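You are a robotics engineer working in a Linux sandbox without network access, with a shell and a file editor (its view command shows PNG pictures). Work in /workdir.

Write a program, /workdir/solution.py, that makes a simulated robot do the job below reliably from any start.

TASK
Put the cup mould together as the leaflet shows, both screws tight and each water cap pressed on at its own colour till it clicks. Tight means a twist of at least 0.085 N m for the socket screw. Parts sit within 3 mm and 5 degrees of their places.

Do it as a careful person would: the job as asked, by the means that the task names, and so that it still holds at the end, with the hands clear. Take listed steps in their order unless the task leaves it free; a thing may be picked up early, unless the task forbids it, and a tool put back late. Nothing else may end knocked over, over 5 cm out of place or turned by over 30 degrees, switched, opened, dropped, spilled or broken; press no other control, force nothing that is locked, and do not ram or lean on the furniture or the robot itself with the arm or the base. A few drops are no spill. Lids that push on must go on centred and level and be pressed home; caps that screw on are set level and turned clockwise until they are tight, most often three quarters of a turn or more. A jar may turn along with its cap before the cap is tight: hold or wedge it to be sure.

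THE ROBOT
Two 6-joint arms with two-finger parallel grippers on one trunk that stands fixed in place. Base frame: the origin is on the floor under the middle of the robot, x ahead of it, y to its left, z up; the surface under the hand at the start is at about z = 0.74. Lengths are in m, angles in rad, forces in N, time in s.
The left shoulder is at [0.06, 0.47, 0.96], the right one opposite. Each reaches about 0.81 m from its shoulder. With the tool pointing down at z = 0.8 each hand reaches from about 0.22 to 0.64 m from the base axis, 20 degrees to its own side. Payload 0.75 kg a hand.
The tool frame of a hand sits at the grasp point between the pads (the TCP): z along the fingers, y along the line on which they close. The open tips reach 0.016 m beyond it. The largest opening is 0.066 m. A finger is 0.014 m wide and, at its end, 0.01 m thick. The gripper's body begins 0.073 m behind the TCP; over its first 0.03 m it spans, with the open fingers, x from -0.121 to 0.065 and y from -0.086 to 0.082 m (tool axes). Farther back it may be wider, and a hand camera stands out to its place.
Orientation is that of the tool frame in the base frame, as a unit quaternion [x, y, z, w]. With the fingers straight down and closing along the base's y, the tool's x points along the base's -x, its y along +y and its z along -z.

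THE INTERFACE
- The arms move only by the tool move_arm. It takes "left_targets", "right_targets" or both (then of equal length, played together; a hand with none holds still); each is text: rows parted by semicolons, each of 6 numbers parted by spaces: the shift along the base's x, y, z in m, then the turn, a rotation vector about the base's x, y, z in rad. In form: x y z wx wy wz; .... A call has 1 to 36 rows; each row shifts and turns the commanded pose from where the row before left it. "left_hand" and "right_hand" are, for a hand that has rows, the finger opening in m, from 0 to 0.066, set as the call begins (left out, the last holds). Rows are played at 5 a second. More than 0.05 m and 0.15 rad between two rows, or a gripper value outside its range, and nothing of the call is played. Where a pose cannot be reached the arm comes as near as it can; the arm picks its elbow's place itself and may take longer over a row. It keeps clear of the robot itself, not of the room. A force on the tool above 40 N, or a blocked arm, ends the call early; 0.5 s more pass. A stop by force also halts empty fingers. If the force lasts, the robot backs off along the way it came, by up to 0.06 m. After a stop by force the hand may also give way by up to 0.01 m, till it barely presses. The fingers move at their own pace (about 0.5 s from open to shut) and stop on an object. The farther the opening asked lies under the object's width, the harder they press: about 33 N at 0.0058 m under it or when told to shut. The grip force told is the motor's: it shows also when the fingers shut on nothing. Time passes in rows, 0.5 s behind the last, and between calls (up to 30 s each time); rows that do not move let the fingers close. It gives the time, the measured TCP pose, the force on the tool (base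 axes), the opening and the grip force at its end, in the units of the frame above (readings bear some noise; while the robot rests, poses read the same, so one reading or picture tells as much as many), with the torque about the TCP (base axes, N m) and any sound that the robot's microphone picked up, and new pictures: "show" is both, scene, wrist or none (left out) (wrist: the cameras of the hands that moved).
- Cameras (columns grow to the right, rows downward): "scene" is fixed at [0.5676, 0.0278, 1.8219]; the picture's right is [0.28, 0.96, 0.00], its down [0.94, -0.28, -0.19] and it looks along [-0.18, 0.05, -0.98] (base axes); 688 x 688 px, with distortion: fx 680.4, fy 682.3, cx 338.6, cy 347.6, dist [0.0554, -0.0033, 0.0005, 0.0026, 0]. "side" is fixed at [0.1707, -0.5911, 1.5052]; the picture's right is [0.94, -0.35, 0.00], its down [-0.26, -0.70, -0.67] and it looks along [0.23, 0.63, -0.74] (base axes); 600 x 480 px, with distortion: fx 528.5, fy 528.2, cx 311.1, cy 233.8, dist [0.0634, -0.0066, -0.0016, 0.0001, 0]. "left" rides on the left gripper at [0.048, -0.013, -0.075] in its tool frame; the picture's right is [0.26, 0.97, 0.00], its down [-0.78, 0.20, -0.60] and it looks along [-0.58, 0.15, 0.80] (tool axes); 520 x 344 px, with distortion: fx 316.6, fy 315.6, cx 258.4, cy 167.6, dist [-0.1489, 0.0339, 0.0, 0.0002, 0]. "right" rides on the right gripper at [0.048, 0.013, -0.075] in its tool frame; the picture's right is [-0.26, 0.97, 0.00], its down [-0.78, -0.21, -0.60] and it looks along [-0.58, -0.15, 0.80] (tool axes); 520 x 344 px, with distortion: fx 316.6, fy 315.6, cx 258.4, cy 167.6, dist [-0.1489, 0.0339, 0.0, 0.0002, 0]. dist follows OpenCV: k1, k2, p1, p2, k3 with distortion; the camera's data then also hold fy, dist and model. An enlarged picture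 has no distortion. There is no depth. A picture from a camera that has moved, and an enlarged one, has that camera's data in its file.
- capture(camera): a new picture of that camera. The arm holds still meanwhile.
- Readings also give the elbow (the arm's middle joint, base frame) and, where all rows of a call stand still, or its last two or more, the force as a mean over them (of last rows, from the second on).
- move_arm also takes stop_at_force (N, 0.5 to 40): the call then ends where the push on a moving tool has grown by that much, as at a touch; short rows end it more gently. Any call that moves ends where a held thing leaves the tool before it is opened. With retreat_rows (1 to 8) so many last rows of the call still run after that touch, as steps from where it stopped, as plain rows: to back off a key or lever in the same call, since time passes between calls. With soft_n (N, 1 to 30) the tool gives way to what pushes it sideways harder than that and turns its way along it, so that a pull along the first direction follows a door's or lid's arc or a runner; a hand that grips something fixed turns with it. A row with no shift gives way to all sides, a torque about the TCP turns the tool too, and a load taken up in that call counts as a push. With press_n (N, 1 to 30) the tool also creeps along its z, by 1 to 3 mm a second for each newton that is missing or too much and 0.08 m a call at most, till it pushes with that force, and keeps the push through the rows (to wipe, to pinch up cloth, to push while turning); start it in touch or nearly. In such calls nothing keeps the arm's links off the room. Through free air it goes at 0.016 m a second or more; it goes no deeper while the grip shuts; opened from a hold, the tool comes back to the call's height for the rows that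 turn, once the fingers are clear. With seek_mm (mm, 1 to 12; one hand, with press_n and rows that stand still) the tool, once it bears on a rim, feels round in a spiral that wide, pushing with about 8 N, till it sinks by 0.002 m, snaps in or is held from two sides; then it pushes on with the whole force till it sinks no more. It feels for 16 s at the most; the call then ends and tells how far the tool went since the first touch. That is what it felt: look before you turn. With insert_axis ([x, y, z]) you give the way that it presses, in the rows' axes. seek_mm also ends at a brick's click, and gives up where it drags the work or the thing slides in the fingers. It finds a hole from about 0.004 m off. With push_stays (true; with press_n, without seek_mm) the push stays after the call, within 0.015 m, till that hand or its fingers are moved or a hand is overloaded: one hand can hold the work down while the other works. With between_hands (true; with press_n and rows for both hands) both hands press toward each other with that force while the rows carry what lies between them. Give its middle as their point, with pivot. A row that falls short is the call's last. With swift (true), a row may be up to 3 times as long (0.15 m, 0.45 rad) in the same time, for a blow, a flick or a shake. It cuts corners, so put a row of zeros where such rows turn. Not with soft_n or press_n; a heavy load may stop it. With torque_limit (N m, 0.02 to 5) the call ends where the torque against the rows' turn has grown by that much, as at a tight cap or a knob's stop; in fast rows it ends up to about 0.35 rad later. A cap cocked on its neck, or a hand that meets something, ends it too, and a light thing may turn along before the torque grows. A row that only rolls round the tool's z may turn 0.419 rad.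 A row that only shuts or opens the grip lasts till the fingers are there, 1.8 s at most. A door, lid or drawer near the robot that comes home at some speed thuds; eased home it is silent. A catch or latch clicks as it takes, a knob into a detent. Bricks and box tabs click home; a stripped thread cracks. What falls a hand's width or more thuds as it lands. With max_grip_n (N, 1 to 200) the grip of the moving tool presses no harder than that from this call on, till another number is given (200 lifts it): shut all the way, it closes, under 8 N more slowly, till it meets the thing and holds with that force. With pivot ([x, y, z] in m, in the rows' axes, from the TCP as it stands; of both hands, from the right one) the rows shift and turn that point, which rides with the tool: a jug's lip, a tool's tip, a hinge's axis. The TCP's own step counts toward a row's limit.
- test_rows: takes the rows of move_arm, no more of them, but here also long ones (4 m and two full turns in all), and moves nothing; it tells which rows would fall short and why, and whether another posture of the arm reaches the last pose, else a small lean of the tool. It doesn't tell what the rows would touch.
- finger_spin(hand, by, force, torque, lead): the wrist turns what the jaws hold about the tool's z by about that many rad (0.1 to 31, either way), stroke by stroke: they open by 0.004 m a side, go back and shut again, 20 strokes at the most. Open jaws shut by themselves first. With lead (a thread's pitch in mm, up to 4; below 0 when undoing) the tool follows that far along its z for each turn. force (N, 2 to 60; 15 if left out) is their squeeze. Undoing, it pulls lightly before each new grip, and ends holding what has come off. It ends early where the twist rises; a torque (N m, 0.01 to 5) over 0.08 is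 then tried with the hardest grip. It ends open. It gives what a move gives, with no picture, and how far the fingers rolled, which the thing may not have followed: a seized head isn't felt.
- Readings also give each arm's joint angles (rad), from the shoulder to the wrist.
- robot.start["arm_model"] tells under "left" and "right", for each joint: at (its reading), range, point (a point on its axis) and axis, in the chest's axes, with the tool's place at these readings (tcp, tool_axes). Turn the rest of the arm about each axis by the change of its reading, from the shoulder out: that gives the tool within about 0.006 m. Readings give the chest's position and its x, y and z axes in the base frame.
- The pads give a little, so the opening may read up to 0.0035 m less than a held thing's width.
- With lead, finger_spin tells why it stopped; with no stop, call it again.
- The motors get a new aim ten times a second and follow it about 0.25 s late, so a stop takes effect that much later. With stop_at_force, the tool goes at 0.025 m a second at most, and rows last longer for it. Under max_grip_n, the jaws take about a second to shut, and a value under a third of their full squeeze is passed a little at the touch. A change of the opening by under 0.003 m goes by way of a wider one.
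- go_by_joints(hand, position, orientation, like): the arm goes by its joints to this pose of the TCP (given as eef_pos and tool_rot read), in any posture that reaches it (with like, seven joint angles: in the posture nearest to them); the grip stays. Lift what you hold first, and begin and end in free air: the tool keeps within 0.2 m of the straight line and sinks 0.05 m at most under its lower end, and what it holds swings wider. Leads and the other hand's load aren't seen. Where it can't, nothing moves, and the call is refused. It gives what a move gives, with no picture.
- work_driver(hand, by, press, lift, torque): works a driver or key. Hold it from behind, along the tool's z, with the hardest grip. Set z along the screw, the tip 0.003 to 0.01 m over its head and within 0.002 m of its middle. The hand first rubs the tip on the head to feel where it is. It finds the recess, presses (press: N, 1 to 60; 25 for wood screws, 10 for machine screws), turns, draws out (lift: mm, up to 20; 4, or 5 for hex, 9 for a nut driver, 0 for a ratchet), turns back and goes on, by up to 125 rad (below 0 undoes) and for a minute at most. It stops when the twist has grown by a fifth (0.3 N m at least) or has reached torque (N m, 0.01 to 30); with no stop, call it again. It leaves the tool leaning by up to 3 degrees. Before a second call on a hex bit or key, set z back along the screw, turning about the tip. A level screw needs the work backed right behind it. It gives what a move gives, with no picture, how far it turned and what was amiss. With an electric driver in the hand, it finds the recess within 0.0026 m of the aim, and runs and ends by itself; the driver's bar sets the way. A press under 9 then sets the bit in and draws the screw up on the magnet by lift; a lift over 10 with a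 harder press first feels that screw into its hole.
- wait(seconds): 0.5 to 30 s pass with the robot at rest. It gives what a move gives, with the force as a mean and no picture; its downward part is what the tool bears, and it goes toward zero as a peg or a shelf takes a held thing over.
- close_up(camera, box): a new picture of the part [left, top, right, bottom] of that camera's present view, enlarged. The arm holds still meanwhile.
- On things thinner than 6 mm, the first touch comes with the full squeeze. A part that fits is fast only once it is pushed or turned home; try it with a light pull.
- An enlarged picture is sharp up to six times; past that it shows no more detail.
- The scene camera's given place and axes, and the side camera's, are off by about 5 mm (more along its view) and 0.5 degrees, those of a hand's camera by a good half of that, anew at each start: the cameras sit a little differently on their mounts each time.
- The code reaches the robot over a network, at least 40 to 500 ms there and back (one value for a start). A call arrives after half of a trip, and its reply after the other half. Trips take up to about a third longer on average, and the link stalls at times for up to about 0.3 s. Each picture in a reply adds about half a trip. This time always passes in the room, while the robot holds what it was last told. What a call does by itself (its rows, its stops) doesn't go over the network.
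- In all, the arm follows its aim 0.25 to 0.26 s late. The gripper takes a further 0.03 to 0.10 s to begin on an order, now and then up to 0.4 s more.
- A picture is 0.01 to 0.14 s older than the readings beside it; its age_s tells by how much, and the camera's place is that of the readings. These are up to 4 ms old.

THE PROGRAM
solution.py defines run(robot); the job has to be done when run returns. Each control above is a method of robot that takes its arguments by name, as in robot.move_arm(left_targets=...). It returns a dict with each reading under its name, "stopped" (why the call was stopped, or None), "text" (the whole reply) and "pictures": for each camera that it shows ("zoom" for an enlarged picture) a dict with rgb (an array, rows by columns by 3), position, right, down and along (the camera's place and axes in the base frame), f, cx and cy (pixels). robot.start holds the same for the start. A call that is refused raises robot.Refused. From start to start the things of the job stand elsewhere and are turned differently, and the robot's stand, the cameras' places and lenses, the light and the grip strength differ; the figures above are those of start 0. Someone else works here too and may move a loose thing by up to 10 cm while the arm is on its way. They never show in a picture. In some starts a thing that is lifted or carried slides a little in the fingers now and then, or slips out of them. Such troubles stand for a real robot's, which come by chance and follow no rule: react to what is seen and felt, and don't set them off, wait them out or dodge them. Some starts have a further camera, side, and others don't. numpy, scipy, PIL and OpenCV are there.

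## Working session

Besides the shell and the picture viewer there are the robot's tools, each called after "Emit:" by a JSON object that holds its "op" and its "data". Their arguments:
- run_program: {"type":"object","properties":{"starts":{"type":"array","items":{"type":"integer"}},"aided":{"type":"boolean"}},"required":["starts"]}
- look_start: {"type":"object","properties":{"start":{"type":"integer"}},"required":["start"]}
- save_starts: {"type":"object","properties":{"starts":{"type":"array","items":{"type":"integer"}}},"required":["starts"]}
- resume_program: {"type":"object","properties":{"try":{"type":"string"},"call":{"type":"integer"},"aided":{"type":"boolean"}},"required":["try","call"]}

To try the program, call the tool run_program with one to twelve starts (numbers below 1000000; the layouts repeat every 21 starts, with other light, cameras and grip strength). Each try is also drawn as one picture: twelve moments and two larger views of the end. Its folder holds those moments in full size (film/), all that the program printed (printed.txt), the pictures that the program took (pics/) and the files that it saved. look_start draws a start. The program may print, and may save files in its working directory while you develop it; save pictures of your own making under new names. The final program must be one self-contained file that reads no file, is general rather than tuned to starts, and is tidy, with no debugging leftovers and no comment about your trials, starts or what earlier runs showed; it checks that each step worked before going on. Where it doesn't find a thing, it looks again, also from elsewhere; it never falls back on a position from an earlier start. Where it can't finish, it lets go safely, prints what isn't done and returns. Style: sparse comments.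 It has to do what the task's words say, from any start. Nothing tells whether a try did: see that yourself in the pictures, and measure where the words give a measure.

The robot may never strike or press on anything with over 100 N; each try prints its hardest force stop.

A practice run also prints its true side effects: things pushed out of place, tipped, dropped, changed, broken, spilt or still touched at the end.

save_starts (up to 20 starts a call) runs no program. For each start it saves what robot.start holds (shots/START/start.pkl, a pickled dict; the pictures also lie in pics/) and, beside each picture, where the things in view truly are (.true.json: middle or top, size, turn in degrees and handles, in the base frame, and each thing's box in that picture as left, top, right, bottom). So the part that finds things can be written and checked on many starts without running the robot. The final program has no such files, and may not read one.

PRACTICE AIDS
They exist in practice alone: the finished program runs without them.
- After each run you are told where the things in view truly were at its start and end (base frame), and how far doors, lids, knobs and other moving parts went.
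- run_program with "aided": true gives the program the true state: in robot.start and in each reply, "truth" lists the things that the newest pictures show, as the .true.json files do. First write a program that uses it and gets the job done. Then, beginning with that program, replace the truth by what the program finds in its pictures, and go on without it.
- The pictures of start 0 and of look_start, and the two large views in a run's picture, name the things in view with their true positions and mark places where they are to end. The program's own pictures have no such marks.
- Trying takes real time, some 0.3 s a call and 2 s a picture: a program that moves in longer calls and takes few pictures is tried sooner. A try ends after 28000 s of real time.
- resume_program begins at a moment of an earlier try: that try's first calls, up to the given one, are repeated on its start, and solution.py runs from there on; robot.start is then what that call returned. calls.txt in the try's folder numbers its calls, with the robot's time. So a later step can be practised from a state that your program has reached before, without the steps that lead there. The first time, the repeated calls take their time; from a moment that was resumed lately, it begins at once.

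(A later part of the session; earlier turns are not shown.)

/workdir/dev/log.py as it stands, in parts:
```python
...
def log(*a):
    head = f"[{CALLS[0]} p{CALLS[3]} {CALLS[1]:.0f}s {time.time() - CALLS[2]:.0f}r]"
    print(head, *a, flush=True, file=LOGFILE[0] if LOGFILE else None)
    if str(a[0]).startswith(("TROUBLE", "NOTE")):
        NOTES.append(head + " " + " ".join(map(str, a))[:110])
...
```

```bash
cd /workdir && sed -n '/^\[921 /,/^\[1002 /p' runs/015_start6/log.txt | grep "in hand\|pressed" | cut -c1-150 | sed 's/  */ /g'; cat dev/sheet.py
```

```text
[933 p204 1652s 2673r] in hand 0.67 [ 0.4 0.16 -0.23] [-0.03 -1.92 0. ]
[936 p205 1661s 2681r] in hand 0.69 [ 0.61 0.17 -0.17] [-0.05 -2.88 -0. ]
[938 p206 1665s 2686r] in hand 0.62 [ 0.57 0.13 -0.15] [-0.05 -2.89 -0. ]
[943 p207 1674s 2695r] in hand 0.66 [ 0.69 0.12 -0.16] [-0.03 -3.27 -0. ]
[946 p207 1678s 2699r] pressed 6 [ 1.36 -0.25 0.97 -0.25 -0.06 0.09] [4.0, -5.4, 0.4]
[947 p208 1678s 2700r] in hand 0.66 [ 0.8 0.14 -0.15] [-0.05 -3.54 -0. ]
[949 p208 1683s 2706r] pressed 10 [ 1.91 0.26 1.42 0.19 -0.03 0.08] [-1.4, 3.5, 5.3]
[950 p209 1683s 2707r] in hand 0.74 [1.52 0.06 0.04] [-0.02 -6.34 -0. ]
[951 p209 1687s 2711r] pressed 14 [ 1.02 0.05 -1.01 0.61 -2.45 0.04] [-5.4, 10.5, 10.6]
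[952 p210 1687s 2712r] in hand 0.74 [1.65 0.08 0.21] [-0.03 -6.96 -0. ]
[953 p210 1692s 2716r] pressed 18 [ 1.62 0.14 0.7 0.28 -3.29 -0.2 ] [2.8, -1.6, 8.1]
[954 p211 1692s 2717r] in hand 0.67 [1.58 0.05 0.43] [-0.02 -7.06 -0. ]
[955 p211 1696s 2721r] pressed 22 [ 1.47 -0.36 0.45 0.07 -3.42 -0.37] [6.4, -8.4, 15.1]
[956 p212 1696s 2722r] in hand 0.66 [1.64 0.02 0.52] [-0. -7.06 -0. ]
[957 p212 1700s 2726r] pressed 26 [ 1.86 -0.12 -0.72 0.17 -3.29 -0.28] [2.4, -5.9, 17.7]
[958 p213 1700s 2728r] in hand 0.68 [1.66 0.04 1.34] [ 0.01 -6.97 0. ]
[972 p217 1727s 2754r] in hand 0.63 [-0.14 0.18 -0.1 ] [-0.01 -0.06 0. ]
[974 p218 1730s 2759r] in hand 0.57 [ 0.21 0.18 -0.16] [-0.03 -0.97 -0. ]
[976 p219 1734s 2766r] in hand 0.54 [ 0.34 0.2 -0.08] [-0.06 -1.46 -0. ]
[981 p220 1742s 2777r] in hand 0.6 [ 0.38 0.15 -0. ] [-0.08 -1.75 -0. ]
[984 p220 1747s 2783r] pressed 6 [ 0.44 0.67 1.37 -0.09 -0.1 0.35] [-4.1, 3.1, 6.2]
[985 p221 1747s 2784r] in hand 0.63 [ 0.95 0.23 -0.28] [-0.12 -2.92 -0. ]
[987 p221 1752s 2798r] pressed 10 [ 1.91 0.04 0.04 0.1 -0.39 -0.19] [-4.5, 4.1, 13.3]
[988 p222 1752s 2799r] in hand 0.59 [ 1.11 0.24 -0.37] [-0.14 -3.65 -0. ]
[989 p222 1756s 2818r] pressed 14 [ 1.88 0.27 -0.15 0.07 -0.93 -0.12] [-4.1, 2.6, 14.7]
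[990 p223 1756s 2820r] in hand 0.61 [ 1.14 0.24 -0.36] [-0.13 -3.89 -0. ]
[991 p223 1760s 2836r] pressed 18 [ 1.56 0.76 -0.38 -0.07 -1.01 -0.22] [-5.4, 3.6, 14.8]
[992 p224 1760s 2838r] in hand 0.61 [ 1.1 0.24 -0.29] [-0.13 -4.07 -0. ]
[993 p224 1764s 2846r] pressed 22 [ 1.69 -0.35 -0.67 0. -1.13 -0.59] [-1.4, 1.4, 17.1]
[994 p225 1764s 2848r] in hand 0.61 [1.41 0.28 0.25] [-0.11 -6.02 -0.01]
[995 p225 1768s 2853r] pressed 26 [ 1.65 -0.13 -0.53 0.21 -3.05 -0.71] [-3.4, 2.8, 17.5]
[996 p226 1768s 2855r] in hand 0.59 [1.28 0.25 0.44] [-0.09 -6.06 -0. ]
import sys,cv2,numpy as np,glob
# sheet.py cols scale run:picindex ...   (picindex = pN of the log)
cols,scale=int(sys.argv[1]),float(sys.argv[2])
ims=[]
for a in sys.argv[3:]:
    if ':' in a: run,a=a.split(':')
    fs=sorted((f for f in glob.glob(f'runs/{run}/pics/*.png') if '/000_' not in f),key=lambda f:int(f.split('/')[-1].split('_')[0]))
    im=cv2.imread(fs[int(a)-1]); H,W=int(344*scale),int(520*scale)
    k=min(H/im.shape[0],W/im.shape[1]); im=cv2.resize(im,None,fx=k,fy=k,interpolation=cv2.INTER_AREA if k<1 else cv2.INTER_CUBIC)[:H,:W]; im=np.pad(im,((0,H-im.shape[0]),(0,W-im.shape[1]),(0,0)))
    cv2.putText(im,run[4:]+' '+a,(4,16),0,.55,(0,255,255),2); ims.append(im)
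while len(ims)%cols: ims.append(ims[0]*0)
cv2.imwrite('my/z.png',np.vstack([np.hstack(ims[i:i+cols]) for i in range(0,len(ims),cols)]))
```

```bash
cd /workdir && for f in runs/01[0-5]_*/log.txt runs/01[0-3]_*/printed.txt; do [ -f $f ] || continue; awk -v f=$f '/ (left|right) [0-9.]+ \[array/{last=$0; n++} /left the tool|slipped|heard: thud/{print f, "move#" n, substr(last,1,45), "||", substr($0,1,110)}' $f; done 2>/dev/null | sed 's/  */ /g'; echo; for s in 0 1 2 6; do grep -c "gripped" runs/015_start$s/log.txt; done; grep -h "in hand" runs/015_start*/log.txt | awk '{gsub(/[\[\]]/," "); if ($10>3 || $10<-3) print}' | head -20
```

```text
runs/015_start1/log.txt move#5 [166 p62 338s 444r] pillar left 22.0 [array([ || [178 p64 369s 466r] TEXT stopped in row 15 (left hand): the held thing left the tool; the commanded pose
runs/015_start1/log.txt move#5 [166 p62 338s 444r] pillar left 22.0 [array([ || [178 p64 369s 466r] TROUBLE the left arm was stopped: stopped in row 15 (left hand): the held thing left the t
runs/015_start2/log.txt move#14 [440 p137 847s 1202r] screw right 8.0 [array( || [562 p158 1088s 1796r] TEXT stopped in row 25 (right hand): the held thing left the tool; the commanded 
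runs/015_start2/log.txt move#14 [440 p137 847s 1202r] screw right 8.0 [array( || [642 p167 1226s 2001r] TEXT stopped in row 13 (right hand): the held thing left the tool; the commanded 
runs/015_start2/log.txt move#14 [440 p137 847s 1202r] screw right 8.0 [array( || [651 p168 1243s 2040r] TEXT stopped in row 21 (right hand): the held thing left the tool; the commanded 
runs/015_start2/log.txt move#14 [440 p137 847s 1202r] screw right 8.0 [array( || [660 p169 1262s 2068r] TEXT stopped in row 21 (right hand): the held thing left the tool; the commanded 
runs/015_start2/log.txt move#14 [440 p137 847s 1202r] screw right 8.0 [array( || [678 p171 1298s 2124r] TEXT stopped in row 13 (right hand): the held thing left the tool; the commanded 
runs/015_start2/log.txt move#14 [440 p137 847s 1202r] screw right 8.0 [array( || [687 p172 1316s 2157r] TEXT stopped in row 21 (right hand): the held thing left the tool; the commanded 
runs/015_start2/log.txt move#14 [440 p137 847s 1202r] screw right 8.0 [array( || [696 p173 1332s 2182r] TEXT stopped in row 13 (right hand): the held thing left the tool; the commanded 
runs/015_start2/log.txt move#14 [440 p137 847s 1202r] screw right 8.0 [array( || [722 p176 1381s 2269r] TEXT stopped in row 13 (right hand): the held thing left the tool; the commanded 
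runs/015_start2/log.txt move#14 [440 p137 847s 1202r] screw right 8.0 [array( || [739 p178 1409s 2308r] TEXT stopped in row 13 (right hand): the held thing left the tool; the commanded 
runs/015_start2/log.txt move#14 [440 p137 847s 1202r] screw right 8.0 [array( || [748 p179 1424s 2332r] TEXT stopped in row 14 (right hand): the held thing left the tool; the commanded 
runs/015_start2/log.txt move#14 [440 p137 847s 1202r] screw right 8.0 [array( || [775 p182 1480s 2440r] TEXT stopped in row 13 (right hand): the held thing left the tool; the commanded 
runs/015_start2/log.txt move#14 [440 p137 847s 1202r] screw right 8.0 [array( || [784 p183 1497s 2463r] TEXT stopped in row 21 (right hand): the held thing left the tool; the commanded 
runs/015_start2/log.txt move#14 [440 p137 847s 1202r] screw right 8.0 [array( || [802 p185 1534s 2535r] TEXT stopped in row 14 (right hand): the held thing left the tool; the commanded 
runs/015_start2/log.txt move#14 [440 p137 847s 1202r] screw right 8.0 [array( || [838 p189 1609s 2653r] TEXT stopped in row 13 (right hand): the held thing left the tool; the commanded 
runs/015_start2/log.txt move#14 [440 p137 847s 1202r] screw right 8.0 [array( || [864 p192 1657s 2718r] TEXT stopped in row 14 (right hand): the held thing left the tool; the commanded 
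runs/015_start2/log.txt move#14 [440 p137 847s 1202r] screw right 8.0 [array( || [873 p193 1675s 2744r] TEXT stopped in row 25 (right hand): the held thing left the tool; the commanded 
runs/015_start2/log.txt move#14 [440 p137 847s 1202r] screw right 8.0 [array( || [882 p194 1693s 2772r] TEXT stopped in row 13 (right hand): the held thing left the tool; the commanded 
runs/015_start2/log.txt move#14 [440 p137 847s 1202r] screw right 8.0 [array( || [891 p195 1708s 2800r] TEXT stopped in row 14 (right hand): the held thing left the tool; the commanded 
runs/015_start2/log.txt move#14 [440 p137 847s 1202r] screw right 8.0 [array( || [918 p198 1763s 2884r] TEXT stopped in row 10 (right hand): the held thing left the tool; the commanded 
runs/015_start2/log.txt move#14 [440 p137 847s 1202r] screw right 8.0 [array( || [945 p201 1817s 2963r] TEXT stopped in row 10 (right hand): the held thing left the tool; the commanded 
runs/015_start2/log.txt move#14 [440 p137 847s 1202r] screw right 8.0 [array( || [954 p202 1832s 2989r] TEXT stopped in row 14 (right hand): the held thing left the tool; the commanded 
runs/015_start2/log.txt move#14 [440 p137 847s 1202r] screw right 8.0 [array( || [963 p203 1848s 3017r] TEXT stopped in row 15 (right hand): the held thing left the tool; the commanded 
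runs/015_start2/log.txt move#14 [440 p137 847s 1202r] screw right 8.0 [array( || [972 p204 1865s 3049r] TEXT stopped in row 14 (right hand): the held thing left the tool; the commanded 
runs/015_start2/log.txt move#14 [440 p137 847s 1202r] screw right 8.0 [array( || [981 p205 1883s 3084r] TEXT stopped in row 25 (right hand): the held thing left the tool; the commanded 
runs/015_start2/log.txt move#14 [440 p137 847s 1202r] screw right 8.0 [array( || [999 p207 1920s 3148r] TEXT stopped in row 13 (right hand): the held thing left the tool; the commanded 
runs/015_start2/log.txt move#14 [440 p137 847s 1202r] screw right 8.0 [array( || [1008 p208 1936s 3177r] TEXT stopped in row 14 (right hand): the held thing left the tool; the commanded
runs/015_start2/log.txt move#14 [440 p137 847s 1202r] screw right 8.0 [array( || [1017 p209 1954s 3217r] TEXT stopped in row 25 (right hand): the held thing left the tool; the commanded
runs/015_start2/log.txt move#14 [440 p137 847s 1202r] screw right 8.0 [array( || [1026 p210 1972s 3247r] TEXT stopped in row 14 (right hand): the held thing left the tool; the commanded
runs/015_start2/log.txt move#14 [440 p137 847s 1202r] screw right 8.0 [array( || [1044 p212 2008s 3299r] TEXT stopped in row 13 (right hand): the held thing left the tool; the commanded
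runs/015_start2/log.txt move#14 [440 p137 847s 1202r] screw right 8.0 [array( || [1062 p214 2044s 3357r] TEXT stopped in row 14 (right hand): the held thing left the tool; the commanded
runs/015_start2/log.txt move#14 [440 p137 847s 1202r] screw right 8.0 [array( || [1071 p215 2061s 3389r] TEXT stopped in row 16 (right hand): the held thing left the tool; the commanded
runs/015_start2/log.txt move#14 [440 p137 847s 1202r] screw right 8.0 [array( || [1080 p216 2077s 3423r] TEXT stopped in row 15 (right hand): the held thing left the tool; the commanded
runs/015_start2/log.txt move#14 [440 p137 847s 1202r] screw right 8.0 [array( || [1187 p228 2254s 3694r] TEXT stopped in row 13 (right hand): the held thing left the tool; the commanded
runs/015_start6/log.txt move#11 [356 p110 654s 903r] runner left 0.0 [array([ || [366 p112 673s 919r] TEXT stopped in row 17 (left hand): the held thing left the tool; the commanded pos
runs/015_start6/log.txt move#11 [356 p110 654s 903r] runner left 0.0 [array([ || [366 p112 673s 919r] TROUBLE the left arm was stopped: stopped in row 17 (left hand): the held thing left the 
runs/013_start1/printed.txt move#1 [38 p24 124s 342r] core right 8.0 [array([0.0 || [46 p26 164s 363r] TEXT right joints allow a turn about the tool's z of: [2.967, -2.967] | stopped in ro
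runs/013_start1/printed.txt move#1 [38 p24 124s 342r] core right 8.0 [array([0.0 || [46 p26 164s 363r] TROUBLE the right arm was stopped: stopped in row 10 (right hand): the held thing left the 
runs/013_start1/printed.txt move#14 [378 p112 750s 882r] screw right 8.0 [array([ || [673 p140 1283s 1655r] TEXT right joints allow a turn about the tool's z of: [1.571, -4.538] | stopped i
runs/013_start1/printed.txt move#14 [378 p112 750s 882r] screw right 8.0 [array([ || <run_path>.Trouble: the right arm was stopped: stopped in row 9 (right hand): the held thing left the tool; th
runs/013_start6/printed.txt move#3 [85 p33 236s 411r] ring right 22.0 [array([1. || [96 p35 260s 427r] TEXT right joints allow a turn about the tool's z of: [3.84, -2.269] | heard: thud | 
runs/013_start6/printed.txt move#3 [85 p33 236s 411r] ring right 22.0 [array([1. || [96 p35 260s 427r] TROUBLE the right arm was stopped: stopped in row 15 (right hand): the held thing left the 
runs/013_start6/printed.txt move#6 [160 p57 382s 539r] pillar left 15.0 [array([ || [172 p59 415s 555r] TEXT left joints allow a turn about the tool's z of: [2.967, -3.142] | stopped in ro
runs/013_start6/printed.txt move#6 [160 p57 382s 539r] pillar left 15.0 [array([ || [172 p59 415s 555r] TROUBLE the left arm was stopped: stopped in row 11 (left hand): the held thing left the t
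runs/013_start6/printed.txt move#14 [383 p123 762s 861r] runner left 0.0 [array([ || [392 p125 780s 875r] TEXT left joints allow a turn about the tool's z of: [1.396, -4.538] | heard: thud 
runs/013_start6/printed.txt move#14 [383 p123 762s 861r] runner left 0.0 [array([ || [392 p125 780s 875r] TROUBLE the left arm was stopped: stopped in row 15 (left hand): the held thing left the 
runs/013_start6/printed.txt move#17 [457 p147 879s 985r] screw left 36.0 [array([ || [609 p164 1152s 1380r] TEXT left joints allow a turn about the tool's z of: [2.094, -3.84] | stopped in 
runs/013_start6/printed.txt move#17 [457 p147 879s 985r] screw left 36.0 [array([ || <run_path>.Trouble: the left arm was stopped: stopped in row 5 (left hand): the held thing left the tool; the 

18
14
13
18
 264 p84 535s 645r     in hand 0.97   0.65 -0.09 -4.99   -0.32 -1.65 -0.04 
 266 p85 537s 649r     in hand 0.96   0.67 -0.07 -4.99   -0.28 -1.65 -0.04 
 271 p86 545s 663r     in hand 0.95   0.85 -0.05 -5.05   -0.25 -2.07 -0.03 
 276 p87 552s 678r     in hand 0.94   0.76 -0.04 -5.04   -0.22 -1.79 -0.01 
```

```bash
cd /workdir && grep -h "at grasp\|gripped\| \(left\|right\) [0-9.]* \[array" runs/015_start*/log.txt | sed 's/\[array.*//; s/  */ /g' | awk '{$1=$2=$3=$4=""; printf "%s%s", $0, (/gripped/?"\n":" |")}' | sed 's/  */ /g' | cut -c1-170
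```

```text
 core right 15.0 | at grasp 1 [ 0.2 0.2 -0.6 10. -20.4 -3.7] | gripped 0.0291 33.0 [ -0.8 0.5 -1.2 9.9 -18.4 6.8]
 core right 46.0 | at grasp 4 [ 1. -1.2 -1. 10.8 -22.2 -1.6] | gripped 0.0291 33.0 [ 0.1 -1. -1.6 5. -21. -0.6]
 ring right 15.0 | at grasp 1 [-0.8 0.2 -0.8 1. -0.2 0. ] | gripped 0.0356 32.8 [-0.8 -0.6 -0.9 3. 2.7 1.2]
 ring left 15.0 | at grasp 2 [-0.4 -0.9 -0.4 -5.7 -0. -2.4] | gripped 0.0357 33.1 [ 0.1 -1.9 2.5 -6.3 -1. -4.2]
 pillar left 22.0 | at grasp 2 [ 0.5 0. 0.5 -5. -8.6 -2.2] | gripped 0.0109 33.3 [ 0.3 0.1 -1. -7.4 -9.5 1.4]
 pillar left 36.0 | pillar left 29.0 | at grasp 4 [-0.3 0.7 -0.1 -1.9 -8.5 0.5] | gripped 0.0109 32.7 [ 0.1 0.4 0.2 -3.6 -11. 0.5]
 stripper left 15.0 | at grasp 1 [ -0.5 0.1 0.1 -13. -12.6 4. ] | gripped 0.0512 32.8 [ -0.6 0.3 0.1 -11.9 -11.6 2.3]
 screw left 36.0 | at grasp 4 [-0.8 1.1 -3.1 -6.3 8. -0.3] | gripped 0.0086 32.6 [ -0.5 -0.2 -3. -10.2 6.6 -5.3]
 cavity left 15.0 | at grasp 1 [ 0.4 -0.6 0.7 3.9 -6.6 2.3] | gripped 0.0517 33.4 [-0.7 -0.5 -0.2 4. -3.6 2.3]
 insert left 8.0 | at grasp 2 [ 0. 0.2 0.1 -8. -1. 2.2] | gripped 0.0166 32.5 [-0.7 -0.1 0.1 -9.7 2.3 2. ]
 insert right 15.0 | at grasp 2 [-0.9 -1.4 -0.3 8.2 -9.1 -1.1] | gripped 0.0167 33.3 [ -0.5 -0.7 0.2 9.3 -10. 3.4]
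 runner left 15.0 | at grasp 4 [ 0.4 1.4 0.1 -2.6 -6.7 -1.2] | gripped 0.0518 33.7 [ 1.4 -0.1 1.5 -3. -8.6 -3.1]
 screw left 29.0 | at grasp 4 [ 0.1 -0.1 -0.8 -6. -3.1 0.8] | gripped 0.0087 33.0 [ 1.1 -1.4 2.1 -11.3 -6.7 0.5]
 screw left 0.0 | at grasp 2 [ 0.7 -0.3 -0.2 0.3 -7.2 -0.8] | gripped 0.0082 33.3 [ 1.6 -0.5 -0.3 -0.6 -11.1 -1.2]
 bush left 15.0 | at grasp 2 [ -0.4 -0.3 0.1 -11.8 -15.6 -8.4] | gripped 0.0225 33.0 [ -1.7 0.4 -0.6 -9.3 -11.1 -9.7]
 collar left 15.0 | at grasp 4 [ 1.9 -0.2 5.2 -13.1 -5.7 10.7] | gripped 0.0456 33.0 [ 3.2 -0.1 3.1 -11.4 -7.7 3. ]
 red cap right 29.0 | at grasp 4 [ 0.2 -0.1 -0.3 8.7 -7.5 -5. ] | gripped 0.0196 33.0 [ -1.1 -0.4 -1.5 3. -11.8 -5.5]
 blue cap left 0.0 | at grasp 1 [ 0. 0.5 -0.4 -11.4 -9.5 5.4] | gripped 0.02 32.8 [ 0.2 1.3 -0.8 -9.5 -11.8 8.4]
 core right 8.0 | at grasp 1 [-0.6 -0. -0. 4.7 -9.5 -0.7] | gripped 0.0293 33.3 [ -0.4 0.3 0.3 6.9 -12.9 2. ]
 core left 29.0 | at grasp 1 [-0.2 1. -0.2 -6.9 -6.3 0.4] | gripped 0.0293 32.7 [-0.6 0.1 0. -7.4 -8.7 -0.1]
 ring right 15.0 | at grasp 1 [-0.4 -0.1 -0.1 17.4 -9.6 0.7] | gripped 0.0361 32.8 [ 0. -0.8 -0.2 14.6 -12.4 2.2]
 ring right 8.0 | at grasp 1 [ 0.6 0.2 0.6 2.5 -11.7 -0.9] | gripped 0.0358 32.5 [ 0.2 -0. 0.2 2.6 -11.7 -0.9]
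 pillar left 22.0 | at grasp 4 [-0.4 -0.5 -0.7 -7.6 -6.7 -0.1] | gripped 0.0106 33.4 [-0. 0.1 -0.7 -4.4 -9. -1. ]
 pillar left 29.0 | at grasp 2 [ -0.2 -0.2 0.4 -10.8 -11. 6.5] | gripped 0.0107 33.0 [ -0.2 -0.4 1.5 -4. -13.3 3.7]
 pillar left 36.0 | at grasp 4 [ 1.5 -0.7 2.2 -10.6 -16.1 1.5] | gripped 0.011 32.8 [ 1.4 -0.9 2.2 -12.1 -14.9 2.2]
 stripper left 22.0 | at grasp 1 [ 1.4 0.5 0.5 -4.3 -2.2 4.2] | gripped 0.0513 33.0 [ 1.1 0.6 -0.2 -5.5 -4.6 7.3]
 cavity left 22.0 | at grasp 2 [ 0.3 -0.2 0.6 7.4 -9.2 4.1] | gripped 0.0517 32.7 [ 0.9 -0.2 0.6 7.2 -11.3 6.9]
 insert left 29.0 | at grasp 1 [-0.1 1.3 0.2 -5.3 -6.7 0. ] | gripped 0.0169 33.3 [ -0.5 0.6 -0.6 -12.8 -5.2 1.9]
 insert left 15.0 | at grasp 1 [ 0.1 0.6 -0.8 -3.1 4. -2.1] | gripped 0.017 32.8 [ 0.3 1.1 -1.4 -1.7 3. -0.7]
 runner left 22.0 | at grasp 2 [ -0.6 0.7 -0.6 -7.2 -11.6 -0.2] | gripped 0.052 32.6 [ 0.2 0.9 0.3 -7.6 -13.9 5.4]
 screw right 41.0 | at grasp 4 [ 1.6 0.6 2.3 13.7 -17.1 7. ] | gripped 0.0 25.6 [ 1.9 1.6 3.7 13.9 -19.7 5.2]
 screw right 8.0 | at grasp 4 [ 0.1 -0.1 0.2 1.3 -2.4 0.9] | gripped 0.0083 32.6 [ 1. 0.3 2.2 0.6 -1.6 1.6]
 screw right 29.0 | screw left 8.0 | screw left 8.0 | screw left 8.0 | screw left 8.0 | core right 8.0 | core right 8.0 | at grasp 4 [ 1.4 -0. 0.7 -5.8 -9.3 -1.1] | gripp
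 core right 0.0 | at grasp 3 [ 0.4 -1.4 -0.2 2.7 -5.5 -2.9] | gripped 0.0293 25.5 [ 1.1 -1.4 0.6 2.6 -3.5 -3. ]
 ring right 0.0 | at grasp 1 [ 1.2 0.7 0.1 4.8 -5.4 4.3] | gripped 0.0358 24.9 [ 1.7 0.8 -0.2 4.8 -5.4 4.3]
 ring right 22.0 | at grasp 1 [ 0.9 -0.1 0.6 4.9 -12.5 -1.8] | gripped 0.0371 24.7 [ 1. -1. -0.6 1.9 -10. -9.9]
 pillar left 22.0 | at grasp 4 [-0.6 0. -0.6 -7. 5.9 -4.3] | gripped 0.0106 25.1 [ 0.4 -0.9 -0.1 -11.5 0.6 -4.1]
 pillar right 29.0 | at grasp 4 [-2.3 -1.5 -5.4 6.2 -0.3 2.6] | gripped 0.0105 25.3 [-2.7 -2.9 -5.7 -3.2 2. 5. ]
 stripper left 22.0 | at grasp 3 [-0.3 -0.1 -0.8 -3.1 -5.1 1.7] | gripped 0.0515 24.9 [-0.5 0.7 -0.7 -2.4 -2.6 -1.2]
 cavity left 29.0 | at grasp 1 [ 0.6 -0.6 0.3 3.8 -15.2 -0.5] | gripped 0.0517 24.8 [ -0.3 -0.3 -0.1 4.5 -12.4 1.2]
 insert left 29.0 | at grasp 1 [-0.3 0.5 0.3 -8. -4. -3.4] | gripped 0.0172 25.5 [ 0.2 -0.1 -0.8 -13. -7.8 -4.3]
 insert right 0.0 | at grasp 1 [-0.3 0.4 -0.4 1.7 -2.9 -1.3] | gripped 0.0173 24.5 [-0.7 0.1 -0.7 -1.1 -4.3 -1.1]
 runner left 29.0 | at grasp 3 [ -0.4 -1.4 0.4 -10.7 -11.5 -0.2] | gripped 0.0518 24.6 [ 0.4 -0.8 0.9 -11.6 -12.6 -0.9]
 screw right 0.0 | at grasp 1 [ 0.2 0.2 0.3 3.1 -4. -1.2] | gripped 0.0087 24.6 [ 0.5 -0.5 -0.6 1.3 -8.6 -11.9]
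 screw right 8.0 | at grasp 4 [-0. -1.1 0.2 2.7 -5.8 3.2] | gripped 0.0087 24.6 [ 0.9 -1. 0.3 0.1 -7.4 0.4]
 core right 22.0 | at grasp 1 [ 0.6 0.5 0.3 9.6 -11.6 7.8] | gripped 0.0291 20.7 [ 0.8 0.5 0. 10. -14.7 3.7]
 core right 36.0 | at grasp 1 [ 0.3 0. 0.5 -15.6 -2.9 -6.5] | gripped 0.0291 21.1 [ 1.4 0.1 0.6 -16.8 -9.4 -6.1]
 ring right 22.0 | at grasp 4 [ 1.3 0.5 1.2 0.7 -26.9 -1.5] | gripped 0.0363 20.5 [ 1.2 1.8 1.6 7.5 -25.9 -2.6]
 ring left 29.0 | at grasp 4 [ 0.6 -0.1 0.9 -5.7 -5.4 -2.9] | gripped 0.0363 20.8 [ 0.9 -0.2 0.9 -9.2 -4.5 -1.6]
 pillar left 15.0 | at grasp 4 [ 1.5 1.5 0.5 -1.1 -16.9 6.7] | gripped 0.011 20.9 [ 0.7 -0. 0.5 -1.2 -11.1 5.7]
 pillar left 15.0 | at grasp 4 [ 0. 0. -1. 2.1 -6.7 -5.6] | gripped 0.0107 21.0 [ 0.6 -0.2 -0.8 3.4 -11. -5.7]
 stripper left 0.0 | at grasp 2 [ 0.2 -0.4 -1. -0.8 -0.5 0.9] | gripped 0.0516 21.2 [-0.7 -0.1 -1.3 -0.2 1.4 -0.1]
 cavity left 0.0 | at grasp 4 [-0.8 0.3 -0.4 -0.5 -7.9 7.6] | gripped 0.0517 20.6 [-0.4 -0.5 0. -3.9 -7.4 4.1]
 insert left 0.0 | at grasp 4 [-1.1 0.7 -1.3 5.7 3.8 1.4] | gripped 0.0169 20.5 [-0.4 1.1 -0.8 6.4 4.5 3.4]
 insert left 8.0 | at grasp 4 [-0.6 1.3 -1.4 -4.9 1.8 -1.3] | gripped 0.0171 20.8 [ 0.2 1.7 -0.1 1.4 -0.2 -1.1]
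 runner left 0.0 | at grasp 3 [ 0.8 0.4 0.2 3.1 -6.1 2.7] | gripped 0.0519 21.4 [ 0.8 0.4 0.2 3.1 -6.1 2.7]
 runner left 0.0 | at grasp 3 [-0.5 0. -0.4 3. 2. 3.9] | gripped 0.0519 21.0 [-1.5 0.2 -1.8 3.4 4. 3.9]
 screw left 8.0 | at grasp 3 [ 0.6 -0.1 0.1 1.6 -3. -0.2] | gripped 0.009 21.1 [ 1.7 -1.4 0.4 -4.7 -8.2 0.3]
 screw left 36.0 | at grasp 4 [ -0.9 -0.1 -1.3 -10. -14.9 1. ] | gripped 0.0087 21.4 [ -0.3 0.7 -0.2 -3.7 -16. 1.1]
 bush left 0.0 | at grasp 3 [-1. -0.1 0.1 2.3 -8.6 -2.2] | gripped 0.0228 20.8 [-1.8 0.3 -0.3 3.1 -6.8 -2.2]
 collar left 22.0 | at grasp 3 [ 0.2 0.4 -0.4 -0.4 -8.5 -2.9] | gripped 0.0461 20.9 [-0.5 0.6 -1.5 -2.6 -4.7 1.7]
 red cap left 22.0 | at grasp 4 [ 0.4 0.8 1.8 -6.1 -1.2 11.8] | gripped 0.0196 21.4 [ 0.6 1.4 0.1 -4.6 -5.4 8.6]
 blue cap left 0.0 | at grasp 1 [ 0.7 0.1 -0.2 -0.9 -12.5 -2.2] | gripped 0.0194 21.1 [ 0. 0.5 -0.7 0. -10.7 -2.2]
```

```bash
cd /workdir && export OMP_NUM_THREADS=1 && cat > dev/a3.py <<'E'
import pickle,glob,numpy as np
np.set_printoptions(precision=2,suppress=True,linewidth=200)
R=[]
for f in glob.glob('runs/015_*/log.pkl'):
    L,_=pickle.load(open(f,'rb'))
    R+=[r for r in L if r[1]]
print(len(R))
S=np.array([r[2] for r in R]);T=np.array([r[3] for r in R]);W=np.array([r[4] for r in R]);C=np.array([r[5] for r in R]);Q=np.array([r[6] for r in R]);B=np.array([r[7] for r in R]);N=np.array([r[8] for r in R])
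for j in range(6):
    m=(N==1)&(W[:,j]==0)
    lead=(C-S)[m,j]/B[m,j]; d=(Q-S)[m,j]*1e3
    print('joint',j,'idle n',m.sum(),'moved share',(np.abs(d)>0.5).mean().round(2),'toward lead mean',(d*np.sign(lead)).mean().round(2),'rms',d.std().round(2), 'lead>0.6:',(np.abs(lead)>0.6).mean().round(2), 'moved|small lead',(np.abs(d[np.abs(lead)<0.6])>0.5).mean().round(2))
    m=(N==1)&(W[:,j]!=0)
    e=((Q-T)*W)[m,j]*1e3; st=np.abs(T-S)[m,j]*1e3
    for lo,hi in((0,1.5),(1.5,3),(3,6),(6,100)):
        k=(st>lo)&(st<=hi)
        if k.sum()>3: print('    step',lo,hi,'n',k.sum(),'over mean',e[k].mean().round(2),'sd',e[k].std().round(2),'max',np.abs(e[k]).max().round(1))
    m=(N>1)&(W[:,j]!=0); e=((Q-T)*W)[m,j]*1e3
    print('    long',m.sum(),e.mean().round(2),e.std().round(2), 'band',B[:,j].mean()*1e3,B[:,j].std()*1e3)
E
python3 dev/a3.py
```

```text
1417
joint 0 idle n 260 moved share 0.17 toward lead mean 0.28 rms 1.0 lead>0.6: 0.82 moved|small lead 0.04
    step 1.5 3 n 9 over mean -1.13 sd 2.33 max 4.9
    step 3 6 n 32 over mean -1.81 sd 1.85 max 5.7
    step 6 100 n 10 over mean -1.47 sd 2.57 max 6.4
    long 849 -0.11 2.93 band 1.8237706301339638 0.5174021437602816
joint 1 idle n 270 moved share 0.55 toward lead mean 1.31 rms 2.07 lead>0.6: 0.93 moved|small lead 0.45
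    step 3 6 n 21 over mean -0.68 sd 3.0 max 7.6
    step 6 100 n 17 over mean -3.45 sd 4.55 max 13.6
    long 748 0.24 5.14 band 13.729713622395408 1.7619217377954575
joint 2 idle n 125 moved share 0.57 toward lead mean 1.98 rms 3.6 lead>0.6: 0.71 moved|small lead 0.33
    step 1.5 3 n 5 over mean -1.94 sd 0.94 max 2.8
    step 3 6 n 45 over mean 1.72 sd 5.38 max 17.8
    step 6 100 n 136 over mean 0.09 sd 6.38 max 24.7
    long 743 -1.37 9.54 band 6.37873279821985 1.5768752785586198
joint 3 idle n 61 moved share 0.56 toward lead mean 1.79 rms 3.74 lead>0.6: 0.8 moved|small lead 0.5
    step 0 1.5 n 14 over mean 0.17 sd 2.85 max 6.0
    step 1.5 3 n 47 over mean -0.23 sd 2.44 max 5.5
    step 3 6 n 85 over mean -0.25 sd 3.96 max 12.0
    step 6 100 n 104 over mean -0.42 sd 5.22 max 15.7
    long 793 0.51 4.77 band 2.078734497022938 0.6048461407351885
joint 4 idle n 44 moved share 0.68 toward lead mean 1.57 rms 4.18 lead>0.6: 0.73 moved|small lead 0.83
    step 0 1.5 n 6 over mean 4.03 sd 3.86 max 9.8
    step 1.5 3 n 33 over mean 0.52 sd 3.76 max 11.3
    step 3 6 n 58 over mean 1.21 sd 4.7 max 13.5
    step 6 100 n 170 over mean -0.26 sd 5.26 max 16.4
    long 880 -1.16 7.97 band 2.5642106577148254 0.9638860936488061
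joint 5 idle n 26 moved share 0.46 toward lead mean 0.46 rms 2.6 lead>0.6: 0.92 moved|small lead 1.0
    step 0 1.5 n 22 over mean 2.08 sd 4.24 max 10.6
    step 1.5 3 n 56 over mean 0.06 sd 3.38 max 9.5
    step 3 6 n 73 over mean -0.69 sd 4.92 max 14.3
    step 6 100 n 134 over mean -0.68 sd 5.62 max 17.6
    long 862 0.82 5.66 band 2.9047922955912666 0.8797969930155565
```

```bash
cd /workdir && export OMP_NUM_THREADS=1 && cat > dev/a4.py <<'E'
import pickle,sys,numpy as np
np.set_printoptions(precision=1,suppress=True,linewidth=200,floatmode='fixed')
L,_=pickle.load(open(f'runs/{sys.argv[1]}/log.pkl','rb'))
# runs of >=4 single steps
i=0;out=0
while i<len(L):
    j=i
    while j<len(L) and L[j][8]==1 and L[j][1]: j+=1
    if j-i>=4 and out<int(sys.argv[2]):
        out+=1
        print('episode',i,L[i][0],'q',np.round(L[i][2],2).tolist(),'band',L[i][7]*1e3)
        for r in L[i-2:j]:
            print('  n',r[8],'step',(r[3]-r[2])*1e3,'miss',(r[6]-r[3])*1e3,'lead after',(r[5]-r[6])*1e3)
    i=max(j,i+1)
E
python3 dev/a4.py 015_start0 8
```

```text
episode 31 right q [0.67, 1.19, 0.7, -0.2, 0.48, 0.34] band [ 1.6 12.2  7.0  2.5  3.2  3.1]
  n 4 step [  -1.5  153.7 -215.8   52.6   66.9  -60.4] miss [  1.5  -5.7   7.8 -19.6 -10.9  22.4] lead after [ -3.0  17.8 -14.3  21.0  13.1 -24.1]
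  n 4 step [  -5.3  103.0 -166.6   60.6   68.3  -69.0] miss [  3.3   4.0 -12.4  -1.6  11.7  -3.0] lead after [-4.9  8.3  4.7  4.1 -8.1 -0.2]
  n 1 step [ -4.9   0.0  20.4   0.0 -39.2   4.7] miss [-0.1  2.0 -3.4  7.0  6.2 -2.7] lead after [-1.5  8.4 10.4 -4.2 -9.4  5.8]
  n 1 step [  0.0   0.0   0.0 -11.5  -7.3   7.6] miss [ -2.0   1.0   0.0  13.5   7.3 -10.6] lead after [  0.5   7.4   8.8 -16.0 -11.6  14.0]
  n 1 step [  3.2   0.0   0.0 -23.8 -10.3  21.2] miss [-3.2  0.0  0.0 -2.2 -5.7  0.8] lead after [ 4.8  7.4  8.8 -1.5  0.9  3.3]
  n 1 step [3.0 0.0 0.0 0.0 5.7 1.3] miss [ -1.0   0.0   5.0 -13.0  -6.7   9.7] lead after [ 2.9  7.4  3.8 10.3 11.2 -5.6]
episode 109 left q [-0.6, 0.98, 0.92, -0.04, 0.78, 0.08] band [ 1.6 13.9  7.1  2.1  3.3  1.5]
  n 3 step [ -0.5 105.3 -90.5   1.4 -18.6  -9.7] miss [ 0.5 -2.3  6.5  0.6 -3.4 -8.3] lead after [ -2.1  15.8 -11.9   1.6   0.8   5.6]
  n 4 step [ -1.3  64.7 -77.4   0.0  11.8   6.4] miss [ 1.3 -3.7  4.4 -2.0 -4.8  2.6] lead after [ -3.0  17.4 -11.1   4.0   7.3  -1.0]
  n 1 step [  0.0   0.0  18.2  -5.2 -31.9   6.2] miss [-2.0  4.0  1.8  0.2  1.9  2.8] lead after [ 0.0 11.9  5.2 -2.3 -5.2 -1.3]
  n 1 step [  0.0   0.0 -11.2   8.3   7.3 -13.0] miss [ 0.0  0.0  4.2 -3.3 -2.3  2.0] lead after [  0.0  11.9 -11.0   5.4   5.8  -3.5]
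  n 1 step [ 0.0  0.0 -4.3  3.8  2.6 -2.3] miss [ 0.0  2.0 -5.7 -3.8  2.4  1.3] lead after [ 0.0  9.9 -1.5  6.3  1.3 -3.1]
  n 1 step [ 0.0  0.0  0.0  4.2  5.0 -1.7] miss [ 0.0  0.0  0.0  2.8  2.0 -0.3] lead after [ 0.0  9.9 -3.1 -0.2  1.5 -1.5]
episode 153 left q [-0.81, 1.13, 0.77, 0.58, 0.92, -1.1] band [ 1.7 13.6  5.4  2.4  2.0  2.3]
  n 3 step [  19.6  115.1 -131.0  -17.0    1.8   41.6] miss [-3.6 -5.1  6.0  7.0  5.2 -4.6] lead after [  5.0  18.5 -10.7  -9.0  -2.8   6.5]
  n 4 step [ 15.1  67.7 -85.0 -18.2   1.3  28.6] miss [-0.1 -1.7 -1.0 -4.8  0.7  4.4] lead after [ 1.8 15.2 -4.5  2.3  1.3 -2.0]
  n 1 step [  4.4   0.0  14.4   6.5 -24.8  -2.2] miss [-2.4  4.0 -7.4  2.5  3.8 -0.8] lead after [ 4.1 10.5 12.9 -0.1 -5.8 -1.5]
  n 1 step [ 0.0  0.0  0.0  3.8  4.8 -6.3] miss [-2.0  0.0 -2.0 -0.8 -2.8  9.3] lead after [  4.7  10.5  11.6   3.0   5.3 -11.4]
  n 1 step [ 4.6  0.0  0.0 -9.7  2.0  1.9] miss [ 1.4  3.0  0.0 -4.3  5.0  5.1] lead after [ 0.3  7.5 11.7  2.1 -2.4 -2.2]
  n 1 step [ 0.0  0.0 -7.9 -4.4  0.0  4.0] miss [ 0.0  4.0  0.9 -0.6  2.0 -9.0] lead after [ 1.1  3.5 -7.4 -1.2 -2.7 11.2]
episode 222 left q [-0.26, 0.96, 1.04, 0.03, 0.93, -0.1] band [ 1.6 10.2  9.7  1.6  2.6  3.2]
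  n 4 step [  0.0  89.3 -45.2   9.6 -45.1  -8.1] miss [  0.0  -7.3  11.2   1.4 -10.9  -3.9] lead after [ -1.6  16.6 -18.7  -0.0   8.2   0.7]
  n 4 step [  1.9  54.7 -47.1  -1.9  -0.6   6.0] miss [ 1.1 -3.7  4.1  1.9 -6.4 -0.0] lead after [  0.5  13.7 -13.4  -3.3   3.8   3.2]
  n 1 step [  0.0   0.0  16.5  -4.4 -24.4   2.4] miss [ 0.0  5.0 -2.5  4.4  8.4 -1.4] lead after [  1.4   7.3  12.2  -6.0 -11.0   4.6]
  n 1 step [ 0.0  0.0 -8.6 -4.8  3.2  1.8] miss [  0.0   2.0 -12.4   4.8  10.8  -1.8] lead after [ 1.4  5.3  2.4 -6.5 -8.2  5.0]
  n 1 step [ 0.0  0.0  7.9 -4.8 -5.8  1.8] miss [ 2.0  0.0  7.1 -8.2 -3.2  5.2] lead after [-0.6  5.4  1.7  6.3  1.8 -1.9]
  n 1 step [-2.9  0.0 -6.8 10.7  2.7 -7.7] miss [ 2.9  0.0 -0.2 -1.7 -0.7  4.7] lead after [-4.5  5.4 -7.8  3.5  2.1 -7.9]
episode 242 left q [-0.65, 1.19, 0.58, -0.37, 1.03, 0.81] band [ 1.5 10.3  8.3  2.8  1.9  4.3]
  n 4 step [ -18.3  123.6 -135.0    1.7    3.6  -21.9] miss [ 0.3 -5.6  7.0 -2.7 -5.6  2.9] lead after [ -1.8  15.8 -14.7   5.4   7.0  -7.1]
  n 4 step [  -9.1   85.1 -117.1   13.5   30.6  -24.7] miss [ 0.1 -1.1 -1.9 -5.5 -4.6  1.7] lead after [-1.6 11.4 -6.4  8.2  6.4 -6.0]
  n 1 step [  0.0   0.0  16.7  -5.1 -16.8   7.4] miss [-1.0  0.0  4.3  3.1 -0.2 -4.4] lead after [-0.5 10.9  3.9 -5.9 -1.7  8.7]
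  n 1 step [ 0.0  0.0 -4.9  0.0  0.0  1.0] miss [  0.0   7.0 -14.1  -5.0   3.0   6.0] lead after [-0.5  3.9  6.4  0.8 -4.8 -1.3]
  n 1 step [ 0.0  0.0  0.0  6.6  6.8 -8.5] miss [  0.0   2.0  -2.0   4.4   5.2 -10.5] lead after [-0.5  2.0  3.9 -1.4 -3.3  6.1]
  n 1 step [ 0.0  0.0 -3.4 -2.0  0.0  8.4] miss [ 0.0  0.0  3.4 -2.0 -5.0  2.6] lead after [ -0.5   2.0 -10.0  -0.8   3.9   1.0]
episode 561 left q [-0.98, 0.81, 1.34, 0.02, 0.78, -0.08] band [ 2.3 14.6  6.4  1.7  2.9  2.3]
  n 3 step [  0.6  91.4 -47.6   9.8 -39.7 -11.2] miss [ 6.4 -2.4  5.6 -6.8 -4.3  4.2] lead after [ -3.9  16.9 -11.7   8.5   1.4  -6.5]
  n 4 step [ -6.7  48.7 -33.6   9.0 -13.3  -7.7] miss [ 2.7 -1.7 -5.4 -0.0  1.3 -3.3] lead after [-4.8 16.3 -1.3  1.8 -4.2  1.1]
  n 1 step [ -2.4   0.0  23.1   0.0 -33.1   3.5] miss [ 0.4 -5.0 -5.1  7.0  8.1 -6.5] lead after [ -2.7  20.7  11.6  -5.2 -11.0   8.8]
  n 1 step [  0.0   0.0  17.3  -7.6 -24.4   7.2] miss [  0.0  -4.0 -12.3   7.6  16.4  -7.2] lead after [ -2.4  24.7  19.3  -9.3 -19.3  10.2]
  n 1 step [  0.0   0.0  21.7  -7.3 -28.5   6.9] miss [ 2.0 -3.0 -7.7  3.3  8.5 -1.9] lead after [ -4.4  27.8  15.6  -5.5 -11.4   5.2]
  n 1 step [ -3.4  21.6 -35.7   0.0  47.1  -1.5] miss [  3.4 -13.6   9.7  -3.0 -10.1  -5.5] lead after [ -5.7  28.2 -17.9  -0.8  13.1   2.1]
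episode 581 right q [1.09, 1.09, 0.84, 0.11, 0.71, -0.09] band [ 2.0 13.3  5.7  1.1  2.0  1.5]
  n 3 step [  -0.5  118.8 -130.1   -7.1    6.3    4.1] miss [-2.5 -0.8  3.1  0.1  0.7  0.9] lead after [ 0.4 13.9 -7.8 -1.4  1.2  1.0]
  n 4 step [  3.5  69.8 -90.7  -1.5  17.4   2.0] miss [-1.5 -1.8  5.7 -7.5 -5.4  9.0] lead after [  3.3  15.0 -11.0   6.2   7.2  -7.2]
  n 1 step [  0.0   0.0  13.8  17.8 -27.2 -19.0] miss [ 0.0  2.0 -1.8  1.2  1.2 -6.0] lead after [ 2.3 12.3  7.5 -0.1 -3.2  4.5]
  n 1 step [ 0.0  0.0 -4.2 -2.6  4.9  7.8] miss [ 1.0  2.0 -7.8  4.6 10.1 -7.8] lead after [ 1.3 10.3  1.8 -5.7 -8.0  9.3]
  n 1 step [  3.2   0.0   0.0 -24.2   0.0  26.5] miss [-3.2  0.0  0.0  5.2 -5.0 -3.5] lead after [ 5.2 10.3 -0.7 -6.8  0.9  6.0]
  n 1 step [ 2.8  0.0  0.0 -5.2  6.3  3.3] miss [-0.8  2.0  0.0  3.2 -6.3 -1.3] lead after [ 2.9  8.3 -0.7 -5.0  7.7  4.0]
```

```bash
cd /workdir && export OMP_NUM_THREADS=1 && ls runs/*/log.pkl; cat dev/a2.py | head -50; sed -i "s#for f in glob.glob('runs/015_\*/log.pkl'):#import sys\nfor f in glob.glob(f'runs/{sys.argv[1]}*/log.pkl'):#; s#L,_=pickle.load(open(f,'rb'))#L=pickle.load(open(f,'rb')); L=L[0] if isinstance(L,tuple) else L#" dev/a3.py; python3 dev/a3.py 013
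```

```text
runs/010_start3/log.pkl
runs/011_start2/log.pkl
runs/011_start6/log.pkl
runs/012_start2/log.pkl
runs/013_start0/log.pkl
runs/013_start1/log.pkl
runs/013_start12/log.pkl
runs/013_start2/log.pkl
runs/013_start6/log.pkl
runs/013_start8/log.pkl
runs/015_start0/log.pkl
runs/015_start1/log.pkl
runs/015_start2/log.pkl
runs/015_start6/log.pkl
exec(open('dev/geo.py').read())
import json,glob
cams=[json.load(open(glob.glob(f'shots/{s}/pics/*scene.json')[0]))['position'] for s in range(20)]+[json.load(open(r+'/pics/000_scene.json'))['position'] for r in sorted(glob.glob('runs/008*'))]
cams+=[json.load(open(glob.glob(f'shots/{s}/pics/*side.json')[0]))['position'] for s in range(20)]
table=grid((X,0.24,0.02),(Y,0.5,0.02))+(0.48,0,TABLE)
def shadow(side,T,eye):
    P=chain(side,ik(side,T))[1]
    P=np.vstack([np.linspace(a,b,8) for a,b in zip(P[1:4],[*P[2:4],T[:3,3]])])
    rays=table-eye; rays/=np.linalg.norm(rays,axis=1)[:,None]
    return (np.linalg.norm(np.cross(rays[:,None],P-eye),axis=2).min(1)<0.07).mean()
for k,eye in enumerate(np.array(cams)):
    out=[]
    for side,s in(('left',1),('right',-1)):
        out.append([round(100*shadow(side,pose(tool_rot(b*s),SHOULDER[side]+0.26*rz(b*s)[:,0]+0.02*UP),eye)) for b in (0.92,1.5,-1.4)])
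    print(k,eye.round(2),out)
print(ik('left',pose(tool_rot(1.5),SHOULDER['left']+0.26*rz(1.5)[:,0]+0.02*UP)))
913
joint 0 idle n 296 moved share 0.22 toward lead mean 0.31 rms 1.15 lead>0.6: 0.8 moved|small lead 0.19
    step 0 1.5 n 8 over mean -0.87 sd 0.45 max 1.4
    step 1.5 3 n 25 over mean -0.44 sd 1.68 max 4.0
    step 3 6 n 42 over mean -0.56 sd 2.4 max 6.6
    step 6 100 n 20 over mean -9.34 sd 10.12 max 43.3
    long 466 0.21 4.98 band 1.6211265039449452 0.4354819371654839
joint 1 idle n 312 moved share 0.46 toward lead mean 1.13 rms 2.73 lead>0.6: 0.92 moved|small lead 0.38
    step 0 1.5 n 5 over mean 0.24 sd 2.93 max 5.9
    step 1.5 3 n 9 over mean -1.03 sd 2.62 max 6.0
    step 3 6 n 21 over mean -1.74 sd 2.65 max 6.3
    step 6 100 n 40 over mean -9.3 sd 17.38 max 66.0
    long 392 0.3 6.56 band 13.043981695111817 2.3671206582671322
joint 2 idle n 112 moved share 0.67 toward lead mean 2.32 rms 4.05 lead>0.6: 0.83 moved|small lead 0.42
    step 1.5 3 n 22 over mean 1.88 sd 4.64 max 12.3
    step 3 6 n 80 over mean 0.82 sd 6.1 max 27.6
    step 6 100 n 166 over mean -1.97 sd 7.68 max 35.4
    long 392 0.62 13.47 band 7.03525200626036 1.620340804655062
joint 3 idle n 98 moved share 0.5 toward lead mean 0.82 rms 2.62 lead>0.6: 0.85 moved|small lead 0.4
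    step 0 1.5 n 40 over mean 0.27 sd 2.25 max 6.2
    step 1.5 3 n 56 over mean 0.11 sd 3.44 max 11.6
    step 3 6 n 105 over mean 0.1 sd 3.96 max 15.8
    step 6 100 n 92 over mean -0.36 sd 6.28 max 24.3
    long 454 0.44 5.24 band 2.0420041502397286 0.6395291193710491
joint 4 idle n 49 moved share 0.76 toward lead mean 2.98 rms 4.33 lead>0.6: 0.73 moved|small lead 0.69
    step 0 1.5 n 9 over mean 1.21 sd 3.76 max 7.6
    step 1.5 3 n 32 over mean -0.25 sd 4.19 max 13.8
    step 3 6 n 97 over mean 0.43 sd 5.3 max 17.2
    step 6 100 n 198 over mean -1.59 sd 9.11 max 74.7
    long 479 -0.24 9.77 band 2.9723526869318864 1.0252182262396647
joint 5 idle n 39 moved share 0.51 toward lead mean 1.23 rms 3.07 lead>0.6: 0.85 moved|small lead 0.17
    step 0 1.5 n 36 over mean 0.21 sd 3.34 max 9.8
    step 1.5 3 n 78 over mean 0.11 sd 3.67 max 13.7
    step 3 6 n 105 over mean -0.55 sd 4.05 max 11.5
    step 6 100 n 133 over mean -0.5 sd 8.06 max 38.1
    long 471 0.72 7.4 band 2.710158303565669 0.927242706471552
```

```bash
cd /workdir && ls -t dev | tr '\n' ' '; echo; for d in runs/00*; do echo $d $(ls $d | grep -v "^pics\|^film\|solution\|calls\|printed" | tr '\n' ' '); done; cat dev/a1.py | head -40; head -c 1500 runs/015_start6/calls.txt
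```

```text
a3.py a4.py memwatch.sh mock.py a2.py main.py log.py a1.py sheet.py L p4.py build.py p1.py geo.py head.py top.py s1.py k5.py l4.py l3.py l2.py l1.py p3.py p2.py k4.py k3.py k2.py h11.py k1.py h10.py h9.py h8.py h7.py h6.py h5.py h4.py h3.py h2.py h1.py f1.py plot.py g6.py g7.py g5.py g3.py g4.py g2.py g1.py kin0.py meas.py 
runs/002_start4
runs/003_start12 zooms.pkl
runs/004_start9 zooms.pkl
runs/005_start9 grip.pkl views.pkl
runs/006_start9 fr.pkl
runs/007_start9 fr.pkl
runs/008_start21 d.pkl
runs/008_start23 d.pkl
runs/008_start26 d.pkl
runs/008_start29 d.pkl
runs/008_start31 d.pkl
runs/008_start33 d.pkl
runs/009_start0 g.pkl
exec(open('dev/geo.py').read())
for run in ('013_start6','013_start1','013_start8'):
    L=pickle.load(open(f'runs/{run}/log.pkl','rb'))
    lastq={}
    for i,(side,free,start,last,way,command,q,band,n) in enumerate(L):
        if side in lastq and abs(start[1:3]-lastq[side][1:3]).max()>0.08:
            print(run,i,side,'jump')
            for (s2,free,start,last,way,command,q,band,n) in [l for l in L[i:i+6] if l[0]==side][:3]:
                print('   ',free,n,way,((q-last)*1e3).round(1),((fk(side,q)-fk(side,last))[:3,3]*1e3).round(1))
        lastq[side]=q
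1 6.9 s move_arm
2 14.4 s move_arm
3 14.5 s capture
4 16.3 s close_up
5 21.5 s close_up
6 21.7 s close_up
7 22.0 s close_up
8 22.2 s close_up
9 22.5 s close_up
10 22.8 s close_up
11 23.0 s close_up
12 23.2 s close_up
13 23.5 s close_up
14 58.6 s move_arm
15 58.8 s capture
16 61.7 s move_arm
17 61.8 s capture
18 65.0 s move_arm
19 65.1 s capture
20 69.6 s move_arm
21 69.8 s capture
22 73.5 s move_arm
23 73.6 s capture
24 92.3 s move_arm
25 98.0 s move_arm
26 98.2 s capture
27 101.7 s move_arm
28 101.8 s capture
29 104.8 s move_arm
30 105.0 s capture
31 109.6 s move_arm
32 109.7 s capture
33 112.5 s move_arm
34 112.6 s capture
35 131.1 s move_arm
36 131.2 s capture
37 133.2 s move_arm
38 133.3 s capture
39 135.4 s move_arm
40 136.4 s move_arm
41 137.7 s move_arm
42 141.3 s move_arm
43 141.4 s capture
44 145.7 s move_arm
45 145.8 s capture
46 147.2 s move_arm
47 147.4 s capture
48 149.0 s move_arm
49 152.7 s move_arm
50 152.8 s capture
51 155.2 s move_arm
52 156.6 s move_arm
53 156.8 s capture
54 157.9 s move_arm
55 159.2 s move_arm
56 161.0 s move_arm
57 161.1 s capture
58 164.6 s move_arm
59 173.5 s move_arm
60 173.6 s capture
61 175.9 s move_arm
62 176.0 s capture
63 178.3 s move_arm
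64 179.3 s move_arm
65 180.6 s move_arm
66 184.2 s move_arm
67 184.3 s capture
68 190.2 s move_arm
69 190.3 s capture
70 193.0 s move_arm
71 193.1 s capture
72 194.4 s move_arm
73 195.4 s move_arm
74 197.1 s move_arm
75 200.7 s move_arm
76 200.9 s capture
77 203.3 s move_arm
78 204.8 s move_arm
7
```

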